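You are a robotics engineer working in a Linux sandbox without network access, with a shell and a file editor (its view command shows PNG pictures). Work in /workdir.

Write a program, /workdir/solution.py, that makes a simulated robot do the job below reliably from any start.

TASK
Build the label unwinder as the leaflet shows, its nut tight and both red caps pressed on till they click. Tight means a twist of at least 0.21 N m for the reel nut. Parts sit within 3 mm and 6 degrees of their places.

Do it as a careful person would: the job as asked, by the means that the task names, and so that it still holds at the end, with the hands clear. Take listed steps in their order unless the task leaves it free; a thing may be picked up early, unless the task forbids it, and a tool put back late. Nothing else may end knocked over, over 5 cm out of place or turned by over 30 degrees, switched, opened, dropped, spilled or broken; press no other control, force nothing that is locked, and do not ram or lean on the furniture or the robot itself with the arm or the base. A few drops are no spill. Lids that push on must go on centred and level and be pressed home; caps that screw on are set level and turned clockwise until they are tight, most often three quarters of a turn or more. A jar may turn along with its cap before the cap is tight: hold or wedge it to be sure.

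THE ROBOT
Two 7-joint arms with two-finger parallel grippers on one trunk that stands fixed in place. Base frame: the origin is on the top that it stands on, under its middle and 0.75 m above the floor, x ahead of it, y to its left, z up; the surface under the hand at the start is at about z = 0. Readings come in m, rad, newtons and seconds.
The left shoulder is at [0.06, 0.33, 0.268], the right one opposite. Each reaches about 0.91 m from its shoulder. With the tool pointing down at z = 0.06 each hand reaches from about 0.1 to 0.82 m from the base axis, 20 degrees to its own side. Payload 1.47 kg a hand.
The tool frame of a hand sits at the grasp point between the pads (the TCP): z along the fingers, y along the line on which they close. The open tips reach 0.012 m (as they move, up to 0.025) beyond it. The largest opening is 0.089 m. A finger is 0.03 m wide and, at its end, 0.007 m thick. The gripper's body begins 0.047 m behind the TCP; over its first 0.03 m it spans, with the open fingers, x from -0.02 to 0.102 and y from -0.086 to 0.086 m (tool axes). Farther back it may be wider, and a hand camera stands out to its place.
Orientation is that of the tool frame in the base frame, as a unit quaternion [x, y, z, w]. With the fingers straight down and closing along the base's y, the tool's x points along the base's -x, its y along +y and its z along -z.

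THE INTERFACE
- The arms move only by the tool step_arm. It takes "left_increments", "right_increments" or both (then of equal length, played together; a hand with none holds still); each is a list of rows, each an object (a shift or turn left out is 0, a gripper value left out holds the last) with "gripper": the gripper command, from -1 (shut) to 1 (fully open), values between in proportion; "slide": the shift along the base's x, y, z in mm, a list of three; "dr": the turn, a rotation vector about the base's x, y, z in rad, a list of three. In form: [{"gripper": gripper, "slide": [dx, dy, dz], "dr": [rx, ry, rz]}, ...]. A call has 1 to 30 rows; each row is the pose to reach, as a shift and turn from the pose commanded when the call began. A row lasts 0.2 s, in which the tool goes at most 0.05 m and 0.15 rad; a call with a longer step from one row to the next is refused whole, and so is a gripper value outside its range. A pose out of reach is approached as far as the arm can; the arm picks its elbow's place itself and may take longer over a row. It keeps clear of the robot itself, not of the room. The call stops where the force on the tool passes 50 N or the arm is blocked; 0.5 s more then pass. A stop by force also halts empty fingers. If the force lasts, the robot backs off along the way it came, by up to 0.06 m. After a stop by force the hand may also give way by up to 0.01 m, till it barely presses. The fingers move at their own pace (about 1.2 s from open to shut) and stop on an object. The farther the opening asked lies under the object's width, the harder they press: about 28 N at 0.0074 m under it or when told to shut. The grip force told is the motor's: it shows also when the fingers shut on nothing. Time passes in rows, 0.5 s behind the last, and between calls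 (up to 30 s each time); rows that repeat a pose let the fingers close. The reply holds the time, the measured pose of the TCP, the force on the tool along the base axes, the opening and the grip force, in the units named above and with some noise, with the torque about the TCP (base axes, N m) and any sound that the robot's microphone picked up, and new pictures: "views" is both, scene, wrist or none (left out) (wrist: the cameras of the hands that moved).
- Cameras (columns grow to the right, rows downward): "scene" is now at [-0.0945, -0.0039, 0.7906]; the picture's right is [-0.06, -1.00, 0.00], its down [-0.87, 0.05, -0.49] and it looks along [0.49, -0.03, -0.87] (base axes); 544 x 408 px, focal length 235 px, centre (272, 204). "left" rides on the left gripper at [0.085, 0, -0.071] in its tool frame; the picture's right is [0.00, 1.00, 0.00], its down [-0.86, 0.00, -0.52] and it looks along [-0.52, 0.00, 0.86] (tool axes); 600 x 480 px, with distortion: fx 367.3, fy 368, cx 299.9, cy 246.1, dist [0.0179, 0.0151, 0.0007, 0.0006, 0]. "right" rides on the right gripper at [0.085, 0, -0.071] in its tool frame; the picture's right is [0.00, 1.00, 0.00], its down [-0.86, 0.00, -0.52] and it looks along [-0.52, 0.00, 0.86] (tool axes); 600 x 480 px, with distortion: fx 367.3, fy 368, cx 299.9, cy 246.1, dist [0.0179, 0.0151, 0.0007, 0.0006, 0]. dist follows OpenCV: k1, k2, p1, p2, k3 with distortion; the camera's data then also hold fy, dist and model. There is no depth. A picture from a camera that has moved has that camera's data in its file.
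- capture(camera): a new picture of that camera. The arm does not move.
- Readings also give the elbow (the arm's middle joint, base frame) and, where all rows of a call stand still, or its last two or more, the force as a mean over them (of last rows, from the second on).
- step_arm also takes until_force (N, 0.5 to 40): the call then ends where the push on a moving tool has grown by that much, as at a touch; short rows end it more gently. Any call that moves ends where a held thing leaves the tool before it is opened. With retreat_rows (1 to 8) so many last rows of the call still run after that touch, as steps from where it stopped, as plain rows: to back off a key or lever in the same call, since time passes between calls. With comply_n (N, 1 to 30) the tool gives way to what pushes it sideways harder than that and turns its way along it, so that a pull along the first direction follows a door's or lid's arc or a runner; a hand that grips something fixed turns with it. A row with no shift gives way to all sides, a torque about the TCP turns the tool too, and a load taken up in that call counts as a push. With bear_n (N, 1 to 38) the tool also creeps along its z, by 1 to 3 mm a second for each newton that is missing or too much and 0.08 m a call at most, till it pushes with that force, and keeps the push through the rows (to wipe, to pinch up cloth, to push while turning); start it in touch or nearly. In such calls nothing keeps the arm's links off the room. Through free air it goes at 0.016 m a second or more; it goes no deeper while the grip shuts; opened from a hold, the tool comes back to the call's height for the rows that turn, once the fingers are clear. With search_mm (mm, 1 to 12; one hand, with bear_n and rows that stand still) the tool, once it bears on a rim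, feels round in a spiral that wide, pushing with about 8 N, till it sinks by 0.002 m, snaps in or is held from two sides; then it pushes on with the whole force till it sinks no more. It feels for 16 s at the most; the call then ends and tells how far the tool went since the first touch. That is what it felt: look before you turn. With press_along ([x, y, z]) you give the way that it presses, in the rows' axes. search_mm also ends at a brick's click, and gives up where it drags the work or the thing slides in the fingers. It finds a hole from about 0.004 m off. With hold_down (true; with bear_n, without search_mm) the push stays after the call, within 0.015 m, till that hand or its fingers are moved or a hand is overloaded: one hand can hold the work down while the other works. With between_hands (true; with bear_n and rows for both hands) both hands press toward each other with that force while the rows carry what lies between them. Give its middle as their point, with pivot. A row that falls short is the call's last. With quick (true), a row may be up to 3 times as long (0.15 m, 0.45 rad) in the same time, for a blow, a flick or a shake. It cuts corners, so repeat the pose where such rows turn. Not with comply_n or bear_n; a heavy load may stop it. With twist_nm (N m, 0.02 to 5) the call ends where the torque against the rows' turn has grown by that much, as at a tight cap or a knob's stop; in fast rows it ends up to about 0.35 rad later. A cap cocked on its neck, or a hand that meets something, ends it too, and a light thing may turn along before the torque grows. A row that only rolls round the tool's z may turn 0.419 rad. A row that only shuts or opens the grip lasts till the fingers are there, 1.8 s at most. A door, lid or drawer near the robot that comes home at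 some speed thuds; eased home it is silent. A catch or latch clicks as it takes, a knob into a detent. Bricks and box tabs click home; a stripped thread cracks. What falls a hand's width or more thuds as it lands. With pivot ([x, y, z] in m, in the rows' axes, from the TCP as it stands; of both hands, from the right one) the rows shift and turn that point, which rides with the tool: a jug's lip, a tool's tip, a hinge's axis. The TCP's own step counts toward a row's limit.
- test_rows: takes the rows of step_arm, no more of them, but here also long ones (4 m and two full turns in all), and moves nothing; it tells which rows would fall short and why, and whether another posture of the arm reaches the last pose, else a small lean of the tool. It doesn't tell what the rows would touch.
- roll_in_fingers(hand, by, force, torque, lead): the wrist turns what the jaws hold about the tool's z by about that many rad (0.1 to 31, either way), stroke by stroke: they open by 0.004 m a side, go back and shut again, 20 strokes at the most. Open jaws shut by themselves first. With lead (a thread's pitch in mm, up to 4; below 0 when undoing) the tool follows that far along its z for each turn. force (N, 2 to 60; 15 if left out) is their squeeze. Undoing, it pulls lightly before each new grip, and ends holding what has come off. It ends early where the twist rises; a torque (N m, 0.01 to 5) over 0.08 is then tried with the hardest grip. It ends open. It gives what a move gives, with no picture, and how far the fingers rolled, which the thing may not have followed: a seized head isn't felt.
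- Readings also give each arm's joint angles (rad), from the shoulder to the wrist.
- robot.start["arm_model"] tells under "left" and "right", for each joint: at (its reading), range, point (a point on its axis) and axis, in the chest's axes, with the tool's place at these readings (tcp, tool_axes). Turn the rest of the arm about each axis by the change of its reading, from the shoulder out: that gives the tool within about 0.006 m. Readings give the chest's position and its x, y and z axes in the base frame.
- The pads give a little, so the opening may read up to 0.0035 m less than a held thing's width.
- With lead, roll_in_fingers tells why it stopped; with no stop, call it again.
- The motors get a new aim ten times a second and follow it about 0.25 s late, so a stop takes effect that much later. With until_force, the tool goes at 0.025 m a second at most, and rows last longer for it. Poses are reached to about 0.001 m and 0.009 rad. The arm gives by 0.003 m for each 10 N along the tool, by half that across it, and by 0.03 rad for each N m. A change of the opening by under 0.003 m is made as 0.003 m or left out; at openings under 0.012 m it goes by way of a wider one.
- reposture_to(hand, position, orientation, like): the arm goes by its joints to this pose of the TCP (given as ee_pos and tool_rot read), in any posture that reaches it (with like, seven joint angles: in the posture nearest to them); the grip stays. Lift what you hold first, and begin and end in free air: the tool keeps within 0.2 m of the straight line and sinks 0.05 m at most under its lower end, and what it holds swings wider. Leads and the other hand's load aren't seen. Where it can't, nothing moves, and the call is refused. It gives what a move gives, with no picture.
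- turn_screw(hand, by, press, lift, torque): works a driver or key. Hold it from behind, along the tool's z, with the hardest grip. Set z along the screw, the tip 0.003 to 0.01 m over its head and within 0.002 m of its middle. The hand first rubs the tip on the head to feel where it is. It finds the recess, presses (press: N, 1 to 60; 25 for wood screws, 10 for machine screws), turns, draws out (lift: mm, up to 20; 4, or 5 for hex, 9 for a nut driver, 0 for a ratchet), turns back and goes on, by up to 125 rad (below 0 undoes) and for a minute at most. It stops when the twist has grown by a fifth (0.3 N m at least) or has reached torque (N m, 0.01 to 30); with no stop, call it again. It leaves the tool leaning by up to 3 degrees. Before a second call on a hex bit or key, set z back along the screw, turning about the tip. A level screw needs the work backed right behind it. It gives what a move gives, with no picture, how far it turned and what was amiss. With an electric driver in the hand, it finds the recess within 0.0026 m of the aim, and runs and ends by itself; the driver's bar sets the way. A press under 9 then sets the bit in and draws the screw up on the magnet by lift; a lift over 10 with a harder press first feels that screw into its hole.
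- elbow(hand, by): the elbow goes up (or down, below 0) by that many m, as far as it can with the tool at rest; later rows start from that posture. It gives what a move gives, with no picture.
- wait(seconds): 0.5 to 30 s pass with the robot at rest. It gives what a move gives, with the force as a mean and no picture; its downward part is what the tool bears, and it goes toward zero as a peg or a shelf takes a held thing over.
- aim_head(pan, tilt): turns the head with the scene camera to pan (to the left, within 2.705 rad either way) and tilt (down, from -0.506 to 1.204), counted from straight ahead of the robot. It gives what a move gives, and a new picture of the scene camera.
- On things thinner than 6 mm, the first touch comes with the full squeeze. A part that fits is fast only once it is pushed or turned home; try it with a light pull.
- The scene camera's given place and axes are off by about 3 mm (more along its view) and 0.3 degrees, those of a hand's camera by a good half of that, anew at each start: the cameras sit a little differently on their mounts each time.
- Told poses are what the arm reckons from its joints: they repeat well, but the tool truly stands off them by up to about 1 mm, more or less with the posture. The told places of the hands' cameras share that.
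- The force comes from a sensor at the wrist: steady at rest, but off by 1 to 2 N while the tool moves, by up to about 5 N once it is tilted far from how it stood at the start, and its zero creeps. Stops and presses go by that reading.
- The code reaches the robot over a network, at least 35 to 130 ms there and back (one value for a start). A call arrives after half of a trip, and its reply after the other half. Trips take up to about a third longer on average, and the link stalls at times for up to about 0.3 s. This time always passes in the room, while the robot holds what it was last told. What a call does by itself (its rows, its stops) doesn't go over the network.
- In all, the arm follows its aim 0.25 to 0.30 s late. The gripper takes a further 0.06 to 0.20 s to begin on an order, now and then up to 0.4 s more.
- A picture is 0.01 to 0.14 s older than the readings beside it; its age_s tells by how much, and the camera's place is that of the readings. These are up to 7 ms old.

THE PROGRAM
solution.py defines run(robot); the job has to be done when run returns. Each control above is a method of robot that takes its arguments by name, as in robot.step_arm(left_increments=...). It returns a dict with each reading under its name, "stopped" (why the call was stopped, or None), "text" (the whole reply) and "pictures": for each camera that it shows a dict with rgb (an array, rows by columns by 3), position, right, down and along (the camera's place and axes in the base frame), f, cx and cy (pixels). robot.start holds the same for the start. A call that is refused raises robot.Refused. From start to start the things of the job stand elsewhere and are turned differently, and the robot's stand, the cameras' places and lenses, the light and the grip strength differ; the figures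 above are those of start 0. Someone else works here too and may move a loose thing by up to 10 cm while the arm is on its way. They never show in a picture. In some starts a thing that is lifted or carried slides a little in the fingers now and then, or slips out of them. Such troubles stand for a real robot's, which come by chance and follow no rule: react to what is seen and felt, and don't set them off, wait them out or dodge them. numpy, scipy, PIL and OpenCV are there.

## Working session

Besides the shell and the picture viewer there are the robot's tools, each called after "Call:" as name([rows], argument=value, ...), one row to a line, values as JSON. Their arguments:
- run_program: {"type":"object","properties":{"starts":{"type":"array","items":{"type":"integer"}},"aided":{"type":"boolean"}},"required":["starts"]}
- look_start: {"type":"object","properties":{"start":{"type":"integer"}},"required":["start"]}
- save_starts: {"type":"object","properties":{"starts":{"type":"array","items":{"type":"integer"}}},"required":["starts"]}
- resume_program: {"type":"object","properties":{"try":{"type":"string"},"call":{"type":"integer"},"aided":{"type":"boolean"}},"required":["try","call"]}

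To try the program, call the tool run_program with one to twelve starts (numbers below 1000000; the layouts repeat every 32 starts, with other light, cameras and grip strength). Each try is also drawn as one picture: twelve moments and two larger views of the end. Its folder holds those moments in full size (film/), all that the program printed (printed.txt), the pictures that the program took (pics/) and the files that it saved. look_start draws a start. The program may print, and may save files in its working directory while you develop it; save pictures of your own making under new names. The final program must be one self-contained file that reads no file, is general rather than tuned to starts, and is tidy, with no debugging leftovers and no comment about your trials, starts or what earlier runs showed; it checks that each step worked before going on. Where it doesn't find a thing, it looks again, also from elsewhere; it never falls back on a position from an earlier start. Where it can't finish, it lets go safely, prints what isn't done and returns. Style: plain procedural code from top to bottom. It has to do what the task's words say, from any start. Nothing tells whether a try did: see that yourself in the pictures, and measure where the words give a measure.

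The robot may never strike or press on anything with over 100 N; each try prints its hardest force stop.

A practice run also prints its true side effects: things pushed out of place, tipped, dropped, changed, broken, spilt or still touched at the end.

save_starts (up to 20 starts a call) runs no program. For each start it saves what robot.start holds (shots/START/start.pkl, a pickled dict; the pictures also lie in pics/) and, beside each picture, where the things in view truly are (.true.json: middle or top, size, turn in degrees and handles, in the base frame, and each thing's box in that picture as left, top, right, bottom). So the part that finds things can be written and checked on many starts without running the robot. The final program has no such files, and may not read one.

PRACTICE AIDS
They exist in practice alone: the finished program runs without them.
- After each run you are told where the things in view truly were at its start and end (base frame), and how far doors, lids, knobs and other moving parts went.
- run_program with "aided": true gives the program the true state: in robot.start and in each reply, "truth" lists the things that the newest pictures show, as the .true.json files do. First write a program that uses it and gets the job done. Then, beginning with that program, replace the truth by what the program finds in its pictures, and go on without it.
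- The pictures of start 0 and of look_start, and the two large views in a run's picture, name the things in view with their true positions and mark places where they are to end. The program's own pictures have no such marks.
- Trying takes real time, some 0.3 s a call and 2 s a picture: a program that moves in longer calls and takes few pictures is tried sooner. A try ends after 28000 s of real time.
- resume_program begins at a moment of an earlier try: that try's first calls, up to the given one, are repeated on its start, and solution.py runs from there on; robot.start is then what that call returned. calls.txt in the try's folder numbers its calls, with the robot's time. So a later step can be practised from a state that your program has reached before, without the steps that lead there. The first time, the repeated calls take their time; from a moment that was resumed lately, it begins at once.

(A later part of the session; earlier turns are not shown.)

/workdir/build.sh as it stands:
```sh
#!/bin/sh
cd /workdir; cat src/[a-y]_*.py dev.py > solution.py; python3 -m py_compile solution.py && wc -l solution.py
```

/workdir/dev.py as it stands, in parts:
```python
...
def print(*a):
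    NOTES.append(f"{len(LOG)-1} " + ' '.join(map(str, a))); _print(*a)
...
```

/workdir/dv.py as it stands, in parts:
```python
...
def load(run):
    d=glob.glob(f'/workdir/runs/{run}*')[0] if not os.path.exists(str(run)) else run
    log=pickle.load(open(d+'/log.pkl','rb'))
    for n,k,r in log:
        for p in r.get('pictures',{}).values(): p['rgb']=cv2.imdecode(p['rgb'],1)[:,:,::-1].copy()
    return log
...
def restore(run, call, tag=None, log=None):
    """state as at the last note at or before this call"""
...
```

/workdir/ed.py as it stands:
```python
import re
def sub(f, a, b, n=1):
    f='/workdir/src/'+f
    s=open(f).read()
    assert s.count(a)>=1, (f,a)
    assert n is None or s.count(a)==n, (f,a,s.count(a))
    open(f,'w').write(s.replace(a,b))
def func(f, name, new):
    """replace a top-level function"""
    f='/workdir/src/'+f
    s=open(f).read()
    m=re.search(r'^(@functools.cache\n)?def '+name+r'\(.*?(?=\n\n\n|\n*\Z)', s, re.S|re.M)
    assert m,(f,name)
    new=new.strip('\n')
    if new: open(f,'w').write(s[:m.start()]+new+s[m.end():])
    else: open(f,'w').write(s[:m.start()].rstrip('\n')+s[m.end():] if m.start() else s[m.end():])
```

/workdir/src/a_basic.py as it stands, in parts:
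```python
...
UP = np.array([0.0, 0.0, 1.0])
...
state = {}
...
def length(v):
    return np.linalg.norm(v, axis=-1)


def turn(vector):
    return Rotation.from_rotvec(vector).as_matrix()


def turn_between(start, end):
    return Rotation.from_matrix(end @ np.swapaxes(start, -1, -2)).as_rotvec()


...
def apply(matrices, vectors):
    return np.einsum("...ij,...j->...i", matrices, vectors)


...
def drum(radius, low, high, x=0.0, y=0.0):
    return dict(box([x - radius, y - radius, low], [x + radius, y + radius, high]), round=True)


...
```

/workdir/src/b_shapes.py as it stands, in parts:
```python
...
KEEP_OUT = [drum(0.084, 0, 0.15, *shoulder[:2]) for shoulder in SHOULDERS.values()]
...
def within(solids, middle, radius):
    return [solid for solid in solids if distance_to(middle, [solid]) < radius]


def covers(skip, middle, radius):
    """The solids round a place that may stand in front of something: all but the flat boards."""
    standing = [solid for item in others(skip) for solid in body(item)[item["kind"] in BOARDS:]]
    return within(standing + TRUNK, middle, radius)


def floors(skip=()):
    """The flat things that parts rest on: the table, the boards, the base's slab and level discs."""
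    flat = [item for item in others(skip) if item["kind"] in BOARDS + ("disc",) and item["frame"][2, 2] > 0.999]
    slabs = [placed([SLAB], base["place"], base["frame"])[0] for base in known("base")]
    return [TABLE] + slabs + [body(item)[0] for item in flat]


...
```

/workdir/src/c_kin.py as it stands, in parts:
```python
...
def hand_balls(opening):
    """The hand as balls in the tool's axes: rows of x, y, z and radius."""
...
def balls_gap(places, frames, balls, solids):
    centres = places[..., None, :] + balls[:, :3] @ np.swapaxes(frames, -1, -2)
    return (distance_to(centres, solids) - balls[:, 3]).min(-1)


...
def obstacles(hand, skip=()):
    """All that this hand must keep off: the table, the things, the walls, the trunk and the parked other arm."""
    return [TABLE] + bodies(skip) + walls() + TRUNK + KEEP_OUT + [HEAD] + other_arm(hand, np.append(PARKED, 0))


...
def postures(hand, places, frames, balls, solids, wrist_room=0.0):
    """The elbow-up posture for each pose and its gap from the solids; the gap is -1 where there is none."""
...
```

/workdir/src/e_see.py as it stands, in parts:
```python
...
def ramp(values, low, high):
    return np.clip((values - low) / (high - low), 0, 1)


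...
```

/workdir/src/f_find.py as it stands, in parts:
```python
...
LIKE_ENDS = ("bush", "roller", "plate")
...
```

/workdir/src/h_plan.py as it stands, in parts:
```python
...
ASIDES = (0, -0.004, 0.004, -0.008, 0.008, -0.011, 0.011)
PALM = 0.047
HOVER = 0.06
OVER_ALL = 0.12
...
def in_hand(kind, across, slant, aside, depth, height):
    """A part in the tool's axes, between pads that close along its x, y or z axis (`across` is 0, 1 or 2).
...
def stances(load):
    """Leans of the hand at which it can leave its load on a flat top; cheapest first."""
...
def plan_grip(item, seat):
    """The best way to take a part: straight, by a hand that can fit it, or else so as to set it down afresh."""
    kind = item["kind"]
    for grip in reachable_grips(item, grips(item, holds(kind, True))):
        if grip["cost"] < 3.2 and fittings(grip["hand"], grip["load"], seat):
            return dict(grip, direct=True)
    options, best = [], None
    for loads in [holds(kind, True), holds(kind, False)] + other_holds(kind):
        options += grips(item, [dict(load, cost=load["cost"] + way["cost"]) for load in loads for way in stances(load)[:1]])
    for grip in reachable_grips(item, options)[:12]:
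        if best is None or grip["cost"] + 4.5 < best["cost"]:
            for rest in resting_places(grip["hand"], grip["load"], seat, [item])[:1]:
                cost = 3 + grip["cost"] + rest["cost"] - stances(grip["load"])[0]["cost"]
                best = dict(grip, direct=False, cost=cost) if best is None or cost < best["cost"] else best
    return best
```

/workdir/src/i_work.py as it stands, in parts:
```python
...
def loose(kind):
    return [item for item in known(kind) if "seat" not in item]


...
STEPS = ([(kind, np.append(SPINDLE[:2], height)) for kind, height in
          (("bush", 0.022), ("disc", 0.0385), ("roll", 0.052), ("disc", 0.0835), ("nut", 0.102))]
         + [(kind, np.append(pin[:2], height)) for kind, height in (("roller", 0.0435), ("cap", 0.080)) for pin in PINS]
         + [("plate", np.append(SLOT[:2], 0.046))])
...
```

View /workdir/a.png

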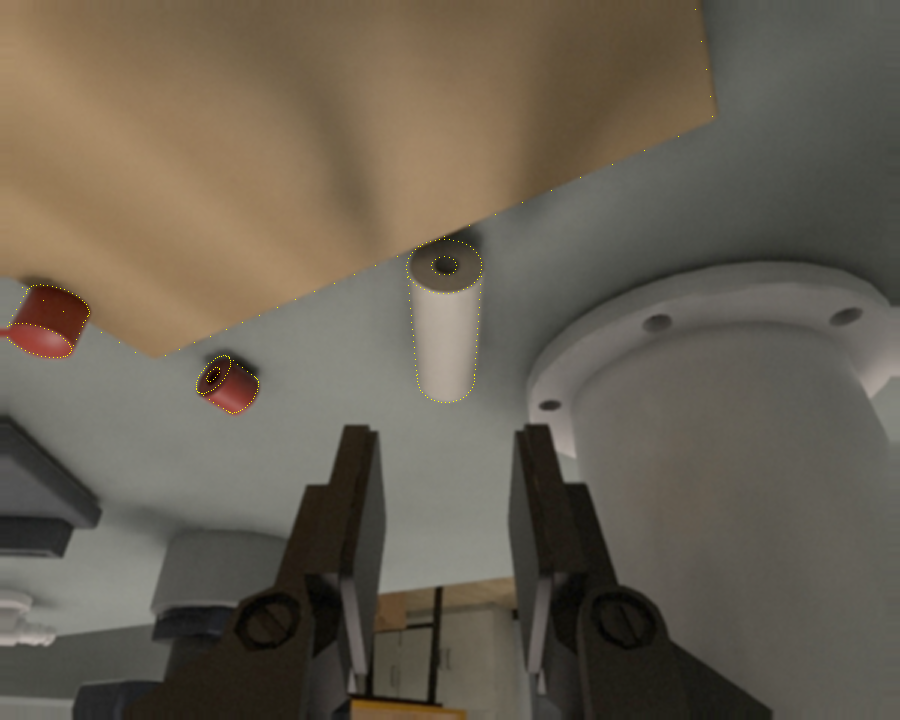

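```bash
cd /workdir && export OMP_NUM_THREADS=1 OPENBLAS_NUM_THREADS=1 && cat > v8.py <<'E'
from dv import *
log,pic=restore('021_start108',225); state['failed grips']=[]
it=loose('roller')[0]; seat=STEPS[6][1]
K=[drum(0.0001,0,.15,.06,-.33)]; beds=within(floors([it]),it['place'],.15); R=[]
for lean in np.radians(np.arange(-40,41,5)):
  for flip in (0,1):
    for aside in np.arange(-.016,.0161,.004):
      for depth in (-.006,-.004,-.002,0,.003):
        l=in_hand('roller',2,0.,aside,depth,0.)
        for sp in (0,np.pi):
            F=it['frame']@turn([np.pi*flip,0,0])@turn((sp+lean)*UP)@l['frame'].T
            if F[2,2]>-.5: continue
            p=it['place']-F@l['place']; b=hand_balls(l['width']+.005)
            low=min(balls_gap(p,F,b,beds),balls_gap(p,F,hand_balls(l['width']),beds))
            if low>.0008: R.append((balls_gap(p,F,b,K),np.degrees(lean),aside,depth,low,F[:,0].round(2),postures('left',p[None],F[None],hand_balls(.03)[-3:],obstacles('left',[it]))[1][0]))
for r in sorted(R,key=lambda r:-r[0])[:60:2]: print(np.round(r[:5],4),r[5:])
E
python3 v8.py;  cut -c1-150 o1.txt | tail -n +19
```

```text
[ 0.0837 35.     -0.012  -0.006   0.0032] (array([-0.31, -0.48,  0.82]), np.float64(0.013247912204581873))
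[ 0.0815 40.     -0.012  -0.006   0.0038] (array([-0.35, -0.54,  0.77]), np.float64(0.034570197242790666))
[ 0.0804 35.     -0.012  -0.002   0.001 ] (array([-0.31, -0.48,  0.82]), np.float64(0.011556805748398853))
[ 0.0798 35.     -0.016  -0.004   0.0054] (array([-0.31, -0.48,  0.82]), np.float64(0.016018381614611728))
[ 0.0784 40.     -0.012  -0.002   0.0013] (array([-0.35, -0.54,  0.77]), np.float64(0.033043767601769754))
[ 0.0774 40.     -0.016  -0.004   0.0056] (array([-0.35, -0.54,  0.77]), np.float64(0.037492786037366437))
[ 0.0758 40.     -0.016  -0.002   0.0046] (array([-0.35, -0.54,  0.77]), np.float64(0.03677845473520897))
[ 0.074 35.    -0.016  0.003  0.002] (array([-0.31, -0.48,  0.82]), np.float64(0.013499893686371812))
[-0.0113 40.     -0.016   0.003   0.0012] (array([0.35, 0.54, 0.77]), np.float64(-1.0))
[-0.0122 40.     -0.016   0.      0.0035] (array([0.35, 0.54, 0.77]), np.float64(-1.0))
[-0.0127 40.     -0.016  -0.002   0.0049] (array([0.35, 0.54, 0.77]), np.float64(-1.0))
[-0.0129 35.     -0.008  -0.006   0.0041] (array([0.31, 0.48, 0.82]), np.float64(-1.0))
[-0.0131 40.     -0.016  -0.004   0.0063] (array([0.35, 0.54, 0.77]), np.float64(-1.0))
[-0.0133 35.     -0.008  -0.004   0.0031] (array([0.31, 0.48, 0.82]), np.float64(-1.0))
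[-0.0135 40.      0.     -0.006   0.0026] (array([0.35, 0.54, 0.77]), np.float64(-1.0))
[-0.0135 35.     -0.012  -0.006   0.005 ] (array([0.31, 0.48, 0.82]), np.float64(-1.0))
[-0.0136 35.     -0.016   0.003   0.0015] (array([0.31, 0.48, 0.82]), np.float64(-1.0))
[-0.0137 35.     -0.008  -0.002   0.0023] (array([0.31, 0.48, 0.82]), np.float64(-1.0))
[-0.0137 40.      0.     -0.004   0.0013] (array([0.35, 0.54, 0.77]), np.float64(-1.0))
[-0.0138 40.     -0.008  -0.002   0.0024] (array([0.35, 0.54, 0.77]), np.float64(-1.0))
[-0.0138 40.     -0.004  -0.006   0.0052] (array([0.35, 0.54, 0.77]), np.float64(-1.0))
[-0.0139 35.     -0.008   0.      0.0015] (array([0.31, 0.48, 0.82]), np.float64(-1.0))
[-0.0139 40.     -0.004   0.      0.0018] (array([0.35, 0.54, 0.77]), np.float64(-1.0))
[-0.0139 40.     -0.008  -0.004   0.0033] (array([0.35, 0.54, 0.77]), np.float64(-1.0))
[-0.014  40.     -0.004  -0.004   0.0044] (array([0.35, 0.54, 0.77]), np.float64(-1.0))
[-0.014  40.     -0.004  -0.002   0.0031] (array([0.35, 0.54, 0.77]), np.float64(-1.0))
[-0.014  40.     -0.008  -0.006   0.0044] (array([0.35, 0.54, 0.77]), np.float64(-1.0))
lying along base bush right c8.3 across 0 slant -90 picklean 0 [-4.      0.     21.6717] rest [0.1655 0.091  0.0332] lean 65 drop 0.2 c2.7 3s
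lying along base bush left c8.8 across 0 slant 90 picklean 0 [-4.      0.     21.6717] rest [ 0.1155 -0.134   0.0252] lean 65 drop 0.2 c3.6 3s
flat plate left c6.5 across 1 slant 65 picklean -25 [ 7.4114  0.     26.397 ] rest [ 0.1234 -0.0865  0.0344] lean 65 drop 0.0 c2.0 3s
flat plate left c7.7 across 1 slant 65 picklean -25 [ 7.4114  0.     26.397 ] rest [ 0.1234 -0.0865  0.0344] lean 65 drop 0.0 c2.0 3s
flat plate left c6.5 across 1 slant 65 picklean -25 [ 7.4114  0.     26.397 ] rest [ 0.1234 -0.0865  0.0344] lean 65 drop 0.0 c2.0 3s
```

```bash
cd /workdir && export OMP_NUM_THREADS=1 OPENBLAS_NUM_THREADS=1 && sed -i 's/for sp in (0,np.pi)/for sp in (np.pi\/2,-np.pi\/2)/; s/for flip in (0,1)/for flip in (0,1)/; s/\[:60:2\]/[:400]/; s/: print(np.round(r\[:5\],4),r\[5:\])/:\n    if r[3]>=-.002 and abs(r[2])<.013 and r[6]>.008: print(np.round(r[:5],4),r[5],round(r[6],3))/' v8.py && python3 v8.py | head -30
```

```text
[ 0.0747 40.      0.012  -0.002   0.0019] [ 0.42  0.64 -0.64] 0.06
[ 0.0739 25.      0.008  -0.002   0.001 ] [ 0.5   0.76 -0.42] 0.028
[ 0.0731 35.      0.012  -0.002   0.0022] [ 0.45  0.69 -0.57] 0.048
[ 0.0728 20.      0.008  -0.002   0.0016] [ 0.51  0.79 -0.34] 0.016
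[ 0.0719 35.      0.012   0.      0.0009] [ 0.45  0.69 -0.57] 0.047
[ 0.0716 30.      0.012  -0.002   0.0025] [ 0.47  0.72 -0.5 ] 0.036
[ 0.0706 30.      0.012   0.      0.001 ] [ 0.47  0.72 -0.5 ] 0.035
[ 0.0702 25.      0.012  -0.002   0.0028] [ 0.5   0.76 -0.42] 0.024
[ 0.0694 25.      0.012   0.      0.0012] [ 0.5   0.76 -0.42] 0.023
[ 0.0691 20.      0.012  -0.002   0.003 ] [ 0.51  0.79 -0.34] 0.013
[ 0.0684 20.      0.012   0.      0.0014] [ 0.51  0.79 -0.34] 0.012
[  0.0678 -40.      -0.012   -0.002    0.0019] [-0.42 -0.64  0.64] 0.06
[  0.057  -35.      -0.012   -0.002    0.0022] [-0.45 -0.69  0.57] 0.048
[  0.056  -35.      -0.012    0.       0.0009] [-0.45 -0.69  0.57] 0.047
[  0.0468 -30.      -0.012   -0.002    0.0025] [-0.47 -0.72  0.5 ] 0.036
[  0.046 -30.     -0.012   0.      0.001] [-0.47 -0.72  0.5 ] 0.035
[  0.0403 -25.      -0.008   -0.002    0.001 ] [-0.5  -0.76  0.42] 0.028
[  0.0376 -25.      -0.012   -0.002    0.0028] [-0.5  -0.76  0.42] 0.024
[  0.037  -25.      -0.012    0.       0.0012] [-0.5  -0.76  0.42] 0.023
[  0.0321 -20.      -0.008   -0.002    0.0016] [-0.51 -0.79  0.34] 0.016
[  0.0296 -20.      -0.012   -0.002    0.003 ] [-0.51 -0.79  0.34] 0.013
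[  0.0292 -20.      -0.012    0.       0.0014] [-0.51 -0.79  0.34] 0.012
```

```bash
cd /workdir && export OMP_NUM_THREADS=1 OPENBLAS_NUM_THREADS=1 && python3 - <<'E'
from ed import *
func('h_plan.py','grips','''
def grips(item, loads, skew=0.0):
    """The ways to take a part, as one of these loads, that the hand has room for; each with its cost.

    With a skew, the hand stands turned by that much about the upright, and the closing pads swing the part round."""
    if not loads:
        return []
    kind, width = item["kind"], loads[0]["width"]
    spins = turn(np.outer(np.arange(0, 24, 12 if kind == "plate" else 1) * np.pi / 12, UP))
    if kind in LIKE_ENDS:
        spins = np.concatenate([spins, turn([np.pi, 0, 0]) @ spins])
    frames = item["frame"] @ spins[:, None] @ np.array([load["frame"].T for load in loads])
    usable = (frames[..., 2, 2] < -np.cos(1.15)) & (np.abs(frames[..., 2, 1]) < 0.45) & (frames[..., 2, 0] > -0.8)
    loads, frames = [loads[i] for i in np.nonzero(usable)[1]], frames[usable]
    if not loads:
        return []
    pads = item["place"] + apply(frames, [PADS - load["place"] for load in loads])
    frames = turn(skew * UP) @ frames
    places = pads - frames @ PADS
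    beds, standing = within(floors([item]), item["place"], 0.15), covers([item], item["place"], 0.25) + KEEP_OUT
    costs = np.array([load["cost"] for load in loads]) + 2 * np.abs(frames[:, 2, 1]) + 0.3 * (1 + frames[:, 2, 2])
    for place, frame in state["failed grips"]:
        costs += 2.5 * (length(places - place) < 0.008) * (length(turn_between(frames, frame)) < 0.5)
    shut = balls_gap(places, frames, hand_balls(width), beds)
    found, some = [], np.flatnonzero(shut > 0.0008)
    for spare in (0.016, 0.009, 0.005):
        opening = width / np.cos(skew) + 0.03 * abs(np.tan(skew)) + spare
        balls = hand_balls(opening)
        low = np.minimum(shut[some], balls_gap(places[some], frames[some], balls, beds))
        gap = np.min([balls_gap(places[some] + offset, frames[some], balls, standing)
                      for offset in (0, -0.02 * frames[some, :, 2], -0.04 * frames[some, :, 2], 0.03 * UP)], 0)
        extra = (2 * ramp(gap, 0.008, 0) ** 2 + 0.4 * ramp(gap, 0.02, 0) + ramp(low, 0.003, 0)
                 + ramp(spare, 0.016, 0) ** 2 + 5 * abs(skew))
        found += [dict(place=places[i], frame=frames[i], load=loads[i], opening=opening, cost=costs[i] + more)
                  for i, more, fine in zip(some, extra, (low > 0.0008) & (gap > 0.0005)) if fine]
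    return found
''')
sub('h_plan.py','''PALM = 0.047
''','''PADS = np.array([0.0, 0.0, 0.018])
PALM = 0.047
''')
sub('h_plan.py','''        options += grips(item, [dict(load, cost=load["cost"] + way["cost"]) for load in loads for way in stances(load)[:1]])
''','''        loads = [dict(load, cost=load["cost"] + way["cost"]) for load in loads for way in stances(load)[:1]]
        swings = kind == "roller" and abs(item["frame"][2, 2]) < 0.1 and not any(load["across"] for load in loads)
        for skew in (0, -0.35, 0.35, -0.6, 0.6) if swings else (0,):
            options += grips(item, loads, skew)
''')
E
cat > v7.py <<'E'
from dv import *
import time
log,pic=restore('021_start108',225); state['failed grips']=[]
it=loose('roller')[0]; seat=STEPS[6][1]
K=[drum(0.0001,0,.15,.06,-.33)]
for r in (.084,.08):
    for s in KEEP_OUT: s['half'][:2]=r
    t0=time.time(); g=plan_grip(it,seat)
    print(r,g and (g['hand'],g['cost'],g['opening'],np.degrees(g['load']['slant']),g['load']['place'],g['frame'].round(2).tolist(),balls_gap(g['place'],g['frame'],hand_balls(g['opening']),K)),time.time()-t0)
E
python3 v7.py; cut -c1-150 o1.txt | tail -n +24
```

```text
0.084 ('left', np.float64(8.490232526965535), np.float64(0.060756670540497104), np.float64(-45.0), array([0.0059, 0.    , 0.0359]), [[-0.71, -0.02, -0.71], [-0.01, 1.0, -0.01], [0.71, 0.0, -0.71]], np.float64(0.08896699280622415)) 13.51854395866394
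0.08 ('left', np.float64(8.001557037385052), np.float64(0.060756670540497104), np.float64(-45.0), array([0.0059, 0.    , 0.0339]), [[-0.71, -0.02, -0.71], [-0.01, 1.0, -0.01], [0.71, 0.0, -0.71]], np.float64(0.0878706187561482)) 13.568628549575806
side plate left c4.7 across 0 slant 65 picklean -25 [ 0.      0.     13.4151] rest [ 0.1105 -0.0939  0.0357] lean 65 drop 0.0 c1.5 6s
lean plate left c8.2 across 2 slant 55 picklean -11 [ 2.711   0.     17.6318] rest [ 0.1139 -0.092   0.0296] lean 55 drop 0.0 c5.1 3s
up plate left c0.0 across 0 slant 0 picklean 0 [-0.      0.     30.4151] None 0s
near mast bush left c4.6 across 0 slant -35 picklean -35 [11.      0.     23.6717] rest [0.227  0.0488 0.0414] lean -30 drop 0.0 c0.4 5s
```

```bash
cd /workdir && ./build.sh
```

```text
1789 solution.py
```

Call:
run_program(starts=[139,140,149,157,159,133,134,135,141,142,143,144])

```text
start 139: the program ran to its end; ended at 709 s after 297 calls; force stops 0; side effects: none; picture: runs/025_start139/film.png
truly, at the start (base frame, m): unwinder base middle [0.265, -0.187, 0.054], turned 13.0 degrees; reel disc middle [0.188, 0.145, 0.019], turned -57.0 degrees; reel disc middle [0.254, 0.045, 0.019], turned -57.0 degrees; pickup label roll middle [0.065, 0.149, 0.027], turned -143.0 degrees; brass bush middle [0.133, -0.002, 0.014], turned 2.0 degrees; guide roller middle [0.467, -0.312, 0.036], turned 66.0 degrees; guide roller middle [0.425, -0.333, 0.036], turned -105.0 degrees; peel plate middle [0.528, -0.389, 0.038], turned -56.0 degrees; reel nut middle [0.392, -0.287, 0.011], turned -94.0 degrees; pin cap middle [0.337, -0.324, 0.008], turned -78.0 degrees; pin cap middle [0.511, -0.448, 0.008], turned -107.0 degrees; guide board middle [0.462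, -0.361, 0.012], turned -56.0 degrees; unwinder leaflet middle [0.509, -0.019, 0.133], turned -59.0 degrees; right window handle middle [0.572, 0.194, 0.527], turned to 0.0 degrees (shut 0.0, open 90.0); reel board middle [0.188, 0.073, 0.004], turned -57.0 degrees
truly, at the end (base frame, m): unwinder base middle [0.265, -0.187, 0.054], turned 13.0 degrees; reel disc middle [0.216, -0.198, 0.083], turned 34.0 degrees; reel disc middle [0.216, -0.198, 0.038], turned -44.0 degrees; guide roller middle [0.328, -0.195, 0.044], turned 148.0 degrees; guide roller middle [0.291, -0.148, 0.044], turned -45.0 degrees; peel plate middle [0.356, -0.137, 0.046], turned -167.0 degrees; reel nut middle [0.216, -0.198, 0.102], turned -101.0 degrees; pin cap middle [0.328, -0.195, 0.08], turned -124.0 degrees; pin cap middle [0.292, -0.148, 0.08], turned -92.0 degrees; right window handle middle [0.572, 0.194, 0.527], turned to 0.0 degrees (shut 0.0, open 90.0)
truly, parts that move: right window handle turns from 0 (shut) to 90 (open) degrees: 0 at the start, 0 to 0 on the way, 0 at the end
The unwinder is built.

start 140: the program ran to its end; ended at 709 s after 269 calls; force stops 0; side effects: none; picture: runs/025_start140/film.png
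truly, at the start (base frame, m): unwinder base middle [0.235, -0.036, 0.054], turned 139.0 degrees; reel disc middle [0.341, 0.291, 0.019], turned -96.0 degrees; reel disc middle [0.329, 0.171, 0.019], turned -96.0 degrees; pickup label roll middle [0.244, 0.3, 0.029], turned -96.0 degrees; brass bush middle [0.196, 0.17, 0.014], turned -83.0 degrees; guide roller middle [0.257, -0.405, 0.009], turned 179.0 degrees; guide roller middle [0.146, -0.275, 0.009], turned 57.0 degrees; peel plate middle [0.288, -0.338, 0.038], turned -94.0 degrees; reel nut middle [0.316, -0.29, 0.016], turned 176.0 degrees; unwinder leaflet middle [0.499, -0.022, 0.133], turned -94.0 degrees; guide board middle [0.253, -0.275, 0.012], turned -94.0 degrees; reel board middle [0.295, 0.235, 0.004], turned -96.0 degrees
truly, at the end (base frame, m): unwinder base middle [0.235, -0.036, 0.054], turned 139.0 degrees; reel disc middle [0.273, -0.069, 0.083], turned -30.0 degrees; reel disc middle [0.273, -0.069, 0.038], turned -51.0 degrees; guide roller middle [0.205, 0.02, 0.044], turned 28.0 degrees; guide roller middle [0.188, -0.037, 0.044], turned -138.0 degrees; peel plate middle [0.288, -0.338, 0.038], turned -94.0 degrees; reel nut middle [0.273, -0.069, 0.102], turned 79.0 degrees; pin cap middle [0.205, 0.02, 0.08], turned 18.0 degrees; pin cap middle [0.158, -0.188, 0.008], turned 84.0 degrees
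truly, parts that move: right window handle turns from 0 (shut) to 90 (open) degrees: 0 at the start, 0 to 0 on the way, 0 at the end
Trying again: reposture_to was refused (it found no way there; nothing moved).
Trying again: reposture_to was refused (it found no way there; nothing moved).
Trying again: reposture_to was refused (it found no way there; nothing moved).
Trying again: reposture_to was refused (it found no way there; nothing moved).
Trying again: reposture_to was refused (it found no way there; nothing moved).
Trying again: reposture_to was refused (it found no way there; nothing moved).
Trying again: reposture_to was refused (it found no way there; nothing moved).
Trying again: reposture_to was refused (it found no way there; nothing moved).
Trying again: reposture_to was refused (it found no way there; nothing moved).
Stopped: the cap could not be fitted. Not fitted: cap, plate.

start 149: the program ran to its end; ended at 112 s after 34 calls; force stops 0; side effects: none; picture: runs/025_start149/film.png
truly, at the start (base frame, m): unwinder base middle [0.328, -0.081, 0.054], turned -137.0 degrees; reel disc middle [0.123, 0.209, 0.019], turned 28.0 degrees; reel disc middle [0.237, 0.09, 0.019], turned -45.0 degrees; pickup label roll middle [0.146, 0.037, 0.029], turned 47.0 degrees; brass bush middle [0.006, 0.124, 0.011], turned 93.0 degrees; guide roller middle [0.518, -0.253, 0.036], turned -62.0 degrees; guide roller middle [0.453, -0.235, 0.036], turned -93.0 degrees; peel plate middle [0.595, -0.279, 0.038], turned -45.0 degrees; reel nut middle [0.506, -0.143, 0.009], turned -23.0 degrees; pin cap middle [0.646, -0.33, 0.008], turned -136.0 degrees; pin cap middle [0.496, -0.293, 0.016], turned -45.0 degrees; unwinder leaflet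 middle [0.508, 0.083, 0.133], turned -47.0 degrees
truly, at the end (base frame, m): unwinder base middle [0.328, -0.081, 0.054], turned -137.0 degrees; reel disc middle [0.123, 0.209, 0.019], turned 28.0 degrees; reel disc middle [0.237, 0.09, 0.019], turned -45.0 degrees; pickup label roll middle [0.146, 0.037, 0.029], turned 47.0 degrees; brass bush middle [0.006, 0.124, 0.011], turned 93.0 degrees; guide roller middle [0.518, -0.253, 0.036], turned -62.0 degrees; guide roller middle [0.453, -0.235, 0.036], turned -93.0 degrees; peel plate middle [0.595, -0.279, 0.038], turned -45.0 degrees; reel nut middle [0.506, -0.143, 0.009], turned -23.0 degrees; right window handle middle [0.526, 0.301, 0.527], turned to 0.0 degrees (shut 0.0, open 90.0)
truly, parts that move: right window handle turns from 0 (shut) to 90 (open) degrees: 0 at the start, 0 to 0 on the way, 0 at the end
Trying again: no clear way for the left arm.
Trying again: no clear way for the left arm.
Trying again: no clear way for the left arm.
Trying again: no clear way for the left arm.
Trying again: no clear way for the left arm.
Trying again: no clear way for the left arm.
Trying again: no clear way for the left arm.
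Trying again: no clear way for the left arm.
Trying again: no clear way for the left arm.
Stopped: the bush could not be fitted. Not fitted: bush, disc, roll, disc, nut, roller, roller, cap, cap, plate.

start 157: the program ran to its end; ended at 781 s after 324 calls; force stops 0; side effects: none; picture: runs/025_start157/film.png
truly, at the start (base frame, m): unwinder base middle [0.275, -0.22, 0.054], turned -9.0 degrees; reel disc middle [0.17, 0.114, 0.019], turned -56.0 degrees; reel disc middle [0.237, 0.014, 0.019], turned -56.0 degrees; pickup label roll middle [0.089, 0.059, 0.029], turned -56.0 degrees; brass bush middle [0.094, -0.098, 0.006], turned 128.0 degrees; guide roller middle [0.608, -0.443, 0.009], turned 34.0 degrees; guide roller middle [0.469, -0.43, 0.036], turned 177.0 degrees; peel plate middle [0.52, -0.417, 0.038], turned -56.0 degrees; reel nut middle [0.519, -0.463, 0.012], turned 46.0 degrees; pin cap middle [0.449, -0.469, 0.016], turned 22.0 degrees; pin cap middle [0.422, -0.332, 0.016], turned -62.0 degrees; unwinder leaflet middle [0.497, -0.04, 0.133], turned -61.0 degrees; right window handle middle [0.561, 0.166, 0.527], turned to 0.0 degrees (shut 0.0, open 90.0); guide board middle [0.453, -0.389, 0.012], turned -56.0 degrees; reel board middle [0.171, 0.042, 0.004], turned -56.0 degrees
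truly, at the end (base frame, m): unwinder base middle [0.275, -0.22, 0.054], turned -9.0 degrees; reel disc middle [0.226, -0.213, 0.083], turned -143.0 degrees; reel disc middle [0.225, -0.213, 0.038], turned -100.0 degrees; guide roller middle [0.314, -0.195, 0.044], turned -116.0 degrees; guide roller middle [0.33, -0.252, 0.044], turned -112.0 degrees; peel plate middle [0.378, -0.208, 0.046], turned -9.0 degrees; reel nut middle [0.225, -0.212, 0.102], turned 103.0 degrees; pin cap middle [0.33, -0.252, 0.08], turned 17.0 degrees; pin cap middle [0.314, -0.194, 0.08], turned -18.0 degrees; right window handle middle [0.561, 0.166, 0.527], turned to 0.0 degrees (shut 0.0, open 90.0)
truly, parts that move: right window handle turns from 0 (shut) to 90 (open) degrees: 0 at the start, 0 to 0 on the way, 0 at the end
The unwinder is built.

start 159: the program ran to its end; ended at 780 s after 332 calls; force stops 0; side effects: none; picture: runs/025_start159/film.png
truly, at the start (base frame, m): unwinder base middle [0.313, -0.159, 0.054], turned -44.0 degrees; reel disc middle [0.128, 0.194, 0.017], turned 41.0 degrees; reel disc middle [0.215, 0.012, 0.019], turned 132.0 degrees; pickup label roll middle [0.089, 0.075, 0.029], turned -53.0 degrees; brass bush middle [0.132, -0.034, 0.014], turned -150.0 degrees; guide roller middle [0.47, -0.307, 0.036], turned 105.0 degrees; guide roller middle [0.378, -0.419, 0.009], turned -56.0 degrees; peel plate middle [0.545, -0.376, 0.038], turned -53.0 degrees; reel nut middle [0.358, -0.333, 0.012], turned 133.0 degrees; pin cap middle [0.495, -0.362, 0.016], turned 3.0 degrees; pin cap middle [0.497, -0.264, 0.016], turned 60.0 degrees; right window handle middle [0.554, 0.209, 0.527], turned to 0.0 degrees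 (shut 0.0, open 90.0); unwinder leaflet middle [0.483, 0.008, 0.133], turned -53.0 degrees; guide board middle [0.477, -0.352, 0.012], turned -53.0 degrees; reel board middle [0.171, 0.062, 0.004], turned -53.0 degrees
truly, at the end (base frame, m): unwinder base middle [0.313, -0.159, 0.054], turned -44.0 degrees; reel disc middle [0.277, -0.124, 0.083], turned 12.0 degrees; reel disc middle [0.277, -0.124, 0.038], turned 174.0 degrees; guide roller middle [0.341, -0.216, 0.044], turned -173.0 degrees; guide roller middle [0.36, -0.16, 0.044], turned 140.0 degrees; peel plate middle [0.405, -0.207, 0.046], turned -44.0 degrees; reel nut middle [0.277, -0.124, 0.102], turned -148.0 degrees; pin cap middle [0.36, -0.16, 0.08], turned -50.0 degrees; pin cap middle [0.341, -0.216, 0.08], turned 74.0 degrees; right window handle middle [0.554, 0.209, 0.527], turned to 0.0 degrees (shut 0.0, open 90.0)
truly, parts that move: right window handle turns from 0 (shut) to 90 (open) degrees: 0 at the start, 0 to 0 on the way, 0 at the end
Trying again: the fingers did not get round the roll.
The unwinder is built.

start 133: the program ran to its end; ended at 640 s after 255 calls; force stops 0; side effects: none; picture: runs/025_start133/film.png
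truly, at the start (base frame, m): unwinder base middle [0.335, -0.102, 0.054], turned -43.0 degrees; reel disc middle [0.141, 0.153, 0.019], turned -44.0 degrees; reel disc middle [0.228, 0.071, 0.019], turned -44.0 degrees; pickup label roll middle [0.074, 0.082, 0.029], turned -44.0 degrees; brass bush middle [0.144, 0.014, 0.014], turned -102.0 degrees; guide roller middle [0.503, -0.165, 0.036], turned -107.0 degrees; guide roller middle [0.545, -0.214, 0.036], turned -22.0 degrees; peel plate middle [0.588, -0.29, 0.038], turned -45.0 degrees; reel nut middle [0.652, -0.279, 0.013], turned -66.0 degrees; pin cap middle [0.491, -0.346, 0.016], turned -163.0 degrees; pin cap middle [0.492, -0.258, 0.016], turned -170.0 degrees; unwinder leaflet middle [0.502, 0.063, 0.133], turned -45.0 degrees; guide board middle [0.517, -0.277, 0.012], turned -45.0 degrees; right window handle middle [0.514, 0.289, 0.527], turned to 0.0 degrees (shut 0.0, open 90.0); reel board middle [0.157, 0.083, 0.004], turned -44.0 degrees
truly, at the end (base frame, m): unwinder base middle [0.335, -0.102, 0.054], turned -43.0 degrees; reel disc middle [0.299, -0.068, 0.083], turned -38.0 degrees; reel disc middle [0.298, -0.068, 0.038], turned -50.0 degrees; guide roller middle [0.364, -0.159, 0.044], turned -49.0 degrees; guide roller middle [0.382, -0.103, 0.044], turned 28.0 degrees; peel plate middle [0.428, -0.149, 0.046], turned 137.0 degrees; reel nut middle [0.298, -0.068, 0.102], turned 34.0 degrees; pin cap middle [0.382, -0.103, 0.08], turned -23.0 degrees; pin cap middle [0.363, -0.159, 0.08], turned -179.0 degrees; right window handle middle [0.514, 0.289, 0.527], turned to 0.0 degrees (shut 0.0, open 90.0)
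truly, parts that move: right window handle turns from 0 (shut) to 90 (open) degrees: 0 at the start, 0 to 0 on the way, 0 at the end
The unwinder is built.

start 134: the program ran to its end; ended at 705 s after 298 calls; force stops 0; side effects: none; picture: runs/025_start134/film.png
truly, at the start (base frame, m): unwinder base middle [0.37, -0.126, 0.054], turned 129.0 degrees; reel disc middle [0.191, 0.138, 0.019], turned -60.0 degrees; reel disc middle [0.251, 0.034, 0.019], turned -60.0 degrees; pickup label roll middle [0.106, 0.089, 0.029], turned -60.0 degrees; brass bush middle [0.121, 0.014, 0.014], turned 141.0 degrees; guide roller middle [0.442, -0.391, 0.036], turned 42.0 degrees; guide roller middle [0.525, -0.295, 0.036], turned -125.0 degrees; peel plate middle [0.546, -0.387, 0.038], turned -56.0 degrees; reel nut middle [0.428, -0.313, 0.016], turned -42.0 degrees; pin cap middle [0.396, -0.359, 0.016], turned 141.0 degrees; pin cap middle [0.47, -0.246, 0.008], turned 28.0 degrees; right window handle middle [0.587, 0.196, 0.527], turned to 0.0 degrees (shut 0.0, open 90.0); unwinder leaflet middle [0.531, -0.023, 0.133], turned -56.0 degrees; guide board middle [0.479, -0.359, 0.012], turned -56.0 degrees; reel board middle [0.187, 0.066, 0.004], turned -60.0 degrees
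truly, at the end (base frame, m): unwinder base middle [0.37, -0.126, 0.054], turned 129.0 degrees; reel disc middle [0.402, -0.165, 0.083], turned -74.0 degrees; reel disc middle [0.401, -0.165, 0.038], turned -67.0 degrees; guide roller middle [0.323, -0.119, 0.044], turned -11.0 degrees; guide roller middle [0.349, -0.065, 0.044], turned 5.0 degrees; peel plate middle [0.284, -0.067, 0.046], turned -51.0 degrees; reel nut middle [0.402, -0.165, 0.102], turned -51.0 degrees; pin cap middle [0.323, -0.119, 0.08], turned 24.0 degrees; right window handle middle [0.587, 0.196, 0.527], turned to 0.0 degrees (shut 0.0, open 90.0)
truly, parts that move: right window handle turns from 0 (shut) to 90 (open) degrees: 0 at the start, 0 to 0 on the way, 0 at the end
Trying again: the right arm did not get through: stopped (right hand): the held thing left the tool; the commanded pose is now the measured one.
The unwinder is built.

start 135: the program ran to its end; ended at 779 s after 322 calls; force stops 0; side effects: none; picture: runs/025_start135/film.png
truly, at the start (base frame, m): unwinder base middle [0.324, -0.143, 0.054], turned -156.0 degrees; reel disc middle [0.151, 0.144, 0.019], turned -41.0 degrees; reel disc middle [0.242, 0.066, 0.019], turned -41.0 degrees; pickup label roll middle [0.087, 0.07, 0.029], turned -41.0 degrees; brass bush middle [0.178, -0.009, 0.014], turned -41.0 degrees; guide roller middle [0.644, -0.392, 0.009], turned -133.0 degrees; guide roller middle [0.679, -0.236, 0.009], turned -54.0 degrees; peel plate middle [0.631, -0.29, 0.038], turned -42.0 degrees; reel nut middle [0.576, -0.331, 0.016], turned -1.0 degrees; pin cap middle [0.542, -0.358, 0.016], turned -69.0 degrees; pin cap middle [0.552, -0.267, 0.016], turned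 -13.0 degrees; unwinder leaflet middle [0.532, 0.049, 0.133], turned -44.0 degrees; right window handle middle [0.526, 0.285, 0.527], turned to 0.0 degrees (shut 0.0, open 90.0); reel board middle [0.17, 0.075, 0.004], turned -41.0 degrees; guide board middle [0.559, -0.28, 0.012], turned -42.0 degrees
truly, at the end (base frame, m): unwinder base middle [0.324, -0.143, 0.054], turned -156.0 degrees; reel disc middle [0.369, -0.122, 0.083], turned -53.0 degrees; reel disc middle [0.37, -0.122, 0.038], turned -61.0 degrees; guide roller middle [0.26, -0.147, 0.044], turned -149.0 degrees; guide roller middle [0.305, -0.186, 0.044], turned -25.0 degrees; peel plate middle [0.245, -0.21, 0.046], turned 25.0 degrees; reel nut middle [0.37, -0.122, 0.102], turned 42.0 degrees; pin cap middle [0.26, -0.147, 0.08], turned -12.0 degrees; pin cap middle [0.305, -0.186, 0.08], turned 59.0 degrees; right window handle middle [0.526, 0.285, 0.527], turned to 0.0 degrees (shut 0.0, open 90.0)
truly, parts that move: right window handle turns from 0 (shut) to 90 (open) degrees: 0 at the start, 0 to 0 on the way, 0 at the end
The unwinder is built.

start 141: the program ran to its end; ended at 810 s after 311 calls; force stops 0; side effects: none; picture: runs/025_start141/film.png
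truly, at the start (base frame, m): unwinder base middle [0.315, -0.064, 0.054], turned 165.0 degrees; reel disc middle [0.398, 0.309, 0.019], turned 158.0 degrees; reel disc middle [0.386, 0.171, 0.019], turned -93.0 degrees; pickup label roll middle [0.294, 0.296, 0.029], turned -93.0 degrees; brass bush middle [0.296, 0.203, 0.014], turned -84.0 degrees; guide roller middle [0.376, -0.304, 0.036], turned -114.0 degrees; guide roller middle [0.459, -0.262, 0.009], turned 90.0 degrees; peel plate middle [0.391, -0.357, 0.038], turned -90.0 degrees; reel nut middle [0.343, -0.186, 0.013], turned -175.0 degrees; pin cap middle [0.342, -0.248, 0.016], turned -39.0 degrees; unwinder leaflet middle [0.579, -0.036, 0.133], turned -89.0 degrees; reel board middle [0.349, 0.233, 0.004], turned -93.0 degrees; guide board middle [0.35, -0.298, 0.012], turned -90.0 degrees
truly, at the end (base frame, m): unwinder base middle [0.315, -0.064, 0.054], turned 165.0 degrees; reel disc middle [0.363, -0.076, 0.083], turned -166.0 degrees; reel disc middle [0.363, -0.076, 0.038], turned -104.0 degrees; guide roller middle [0.263, -0.027, 0.044], turned -172.0 degrees; guide roller middle [0.273, -0.086, 0.044], turned 146.0 degrees; peel plate middle [0.211, -0.066, 0.046], turned -14.0 degrees; reel nut middle [0.363, -0.076, 0.102], turned 137.0 degrees; pin cap middle [0.262, -0.027, 0.08], turned -102.0 degrees; pin cap middle [0.273, -0.086, 0.08], turned 94.0 degrees
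Trying again: the roll did not go on.
The unwinder is built.

start 142: the program ran to its end; ended at 662 s after 272 calls; force stops 0; side effects: none; picture: runs/025_start142/film.png
truly, at the start (base frame, m): unwinder base middle [0.284, -0.13, 0.054], turned 42.0 degrees; reel disc middle [0.147, 0.176, 0.019], turned 107.0 degrees; reel disc middle [0.209, 0.049, 0.019], turned 132.0 degrees; pickup label roll middle [0.081, 0.087, 0.029], turned -49.0 degrees; brass bush middle [0.096, 0.005, 0.012], turned -154.0 degrees; guide roller middle [0.413, -0.333, 0.036], turned -105.0 degrees; guide roller middle [0.563, -0.269, 0.028], turned 145.0 degrees; peel plate middle [0.513, -0.302, 0.038], turned -43.0 degrees; reel nut middle [0.451, -0.301, 0.016], turned 63.0 degrees; pin cap middle [0.611, -0.341, 0.008], turned -13.0 degrees; pin cap middle [0.561, -0.35, 0.008], turned -47.0 degrees; unwinder leaflet middle [0.495, 0.041, 0.133], turned -46.0 degrees; right window handle middle [0.536, 0.25, 0.527], turned to 0.0 degrees (shut 0.0, open 90.0); guide board middle [0.442, -0.29, 0.012], turned -43.0 degrees
truly, at the end (base frame, m): unwinder base middle [0.284, -0.13, 0.054], turned 42.0 degrees; reel disc middle [0.246, -0.164, 0.083], turned 27.0 degrees; reel disc middle [0.247, -0.164, 0.038], turned 121.0 degrees; guide roller middle [0.343, -0.107, 0.044], turned -128.0 degrees; guide roller middle [0.289, -0.083, 0.044], turned -141.0 degrees; peel plate middle [0.339, -0.042, 0.046], turned 42.0 degrees; reel nut middle [0.246, -0.164, 0.102], turned 146.0 degrees; pin cap middle [0.343, -0.107, 0.08], turned 47.0 degrees; pin cap middle [0.288, -0.083, 0.08], turned -6.0 degrees; right window handle middle [0.536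, 0.25, 0.527], turned to 0.0 degrees (shut 0.0, open 90.0)
truly, parts that move: right window handle turns from 0 (shut) to 90 (open) degrees: 0 at the start, 0 to 0 on the way, 0 at the end
The unwinder is built.

start 143: the program ran to its end; ended at 753 s after 315 calls; force stops 0; side effects: none; picture: runs/025_start143/film.png
truly, at the start (base frame, m): unwinder base middle [0.318, -0.108, 0.054], turned -39.0 degrees; reel disc middle [0.11, 0.185, 0.019], turned 30.0 degrees; reel disc middle [0.208, 0.075, 0.019], turned -45.0 degrees; pickup label roll middle [0.054, 0.091, 0.029], turned -45.0 degrees; brass bush middle [0.108, 0.013, 0.014], turned 64.0 degrees; guide roller middle [0.571, -0.201, 0.009], turned 142.0 degrees; guide roller middle [0.412, -0.201, 0.019], turned -130.0 degrees; peel plate middle [0.568, -0.294, 0.038], turned -45.0 degrees; reel nut middle [0.498, -0.4, 0.009], turned 68.0 degrees; pin cap middle [0.371, -0.267, 0.008], turned 5.0 degrees; pin cap middle [0.478, -0.231, 0.016], turned 72.0 degrees; guide board middle [0.497, -0.28, 0.012], turned -45.0 degrees; unwinder leaflet middle [0.471, 0.071, 0.133], turned -50.0 degrees
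truly, at the end (base frame, m): unwinder base middle [0.318, -0.108, 0.054], turned -39.0 degrees; reel disc middle [0.28, -0.077, 0.083], turned -40.0 degrees; reel disc middle [0.279, -0.077, 0.038], turned -34.0 degrees; guide roller middle [0.366, -0.105, 0.044], turned 75.0 degrees; guide roller middle [0.351, -0.163, 0.044], turned -94.0 degrees; peel plate middle [0.414, -0.149, 0.046], turned -39.0 degrees; reel nut middle [0.279, -0.077, 0.102], turned -165.0 degrees; pin cap middle [0.366, -0.105, 0.08], turned -105.0 degrees; pin cap middle [0.351, -0.163, 0.08], turned 77.0 degrees; right window handle middle [0.497, 0.286, 0.527], turned to 0.0 degrees (shut 0.0, open 90.0)
truly, parts that move: right window handle turns from 0 (shut) to 90 (open) degrees: 0 at the start, 0 to 0 on the way, 0 at the end
Trying again: the bush is not where it was.
The unwinder is built.

start 144: the program ran to its end; ended at 691 s after 268 calls; force stops 0; side effects: none; picture: runs/025_start144/film.png
truly, at the start (base frame, m): unwinder base middle [0.372, -0.108, 0.054], turned -61.0 degrees; reel disc middle [0.132, 0.198, 0.019], turned 43.0 degrees; reel disc middle [0.251, 0.079, 0.019], turned -48.0 degrees; pickup label roll middle [0.098, 0.103, 0.029], turned -48.0 degrees; brass bush middle [0.162, 0.044, 0.014], turned -141.0 degrees; guide roller middle [0.496, -0.273, 0.036], turned 14.0 degrees; guide roller middle [0.554, -0.169, 0.028], turned 55.0 degrees; peel plate middle [0.606, -0.313, 0.038], turned -51.0 degrees; reel nut middle [0.55, -0.287, 0.016], turned -75.0 degrees; pin cap middle [0.421, -0.28, 0.008], turned -51.0 degrees; pin cap middle [0.601, -0.219, 0.008], turned 97.0 degrees; unwinder leaflet middle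 [0.516, 0.075, 0.133], turned -47.0 degrees; guide board middle [0.537, -0.291, 0.012], turned -51.0 degrees; reel board middle [0.181, 0.097, 0.004], turned -48.0 degrees
truly, at the end (base frame, m): unwinder base middle [0.372, -0.108, 0.054], turned -61.0 degrees; reel disc middle [0.348, -0.065, 0.083], turned 128.0 degrees; reel disc middle [0.347, -0.064, 0.038], turned -66.0 degrees; guide roller middle [0.383, -0.171, 0.044], turned 37.0 degrees; guide roller middle [0.417, -0.123, 0.044], turned -55.0 degrees; peel plate middle [0.446, -0.182, 0.046], turned -60.0 degrees; reel nut middle [0.348, -0.065, 0.102], turned -89.0 degrees; pin cap middle [0.417, -0.123, 0.08], turned -76.0 degrees; pin cap middle [0.382, -0.171, 0.08], turned -105.0 degrees; right window handle middle [0.556, 0.286, 0.527], turned to 0.0 degrees (shut 0.0, open 90.0)
truly, parts that move: right window handle turns from 0 (shut) to 90 (open) degrees: 0 at the start, 0 to 0 on the way, 0 at the end
Trying again: the fingers did not get round the roll.
The unwinder is built.
```

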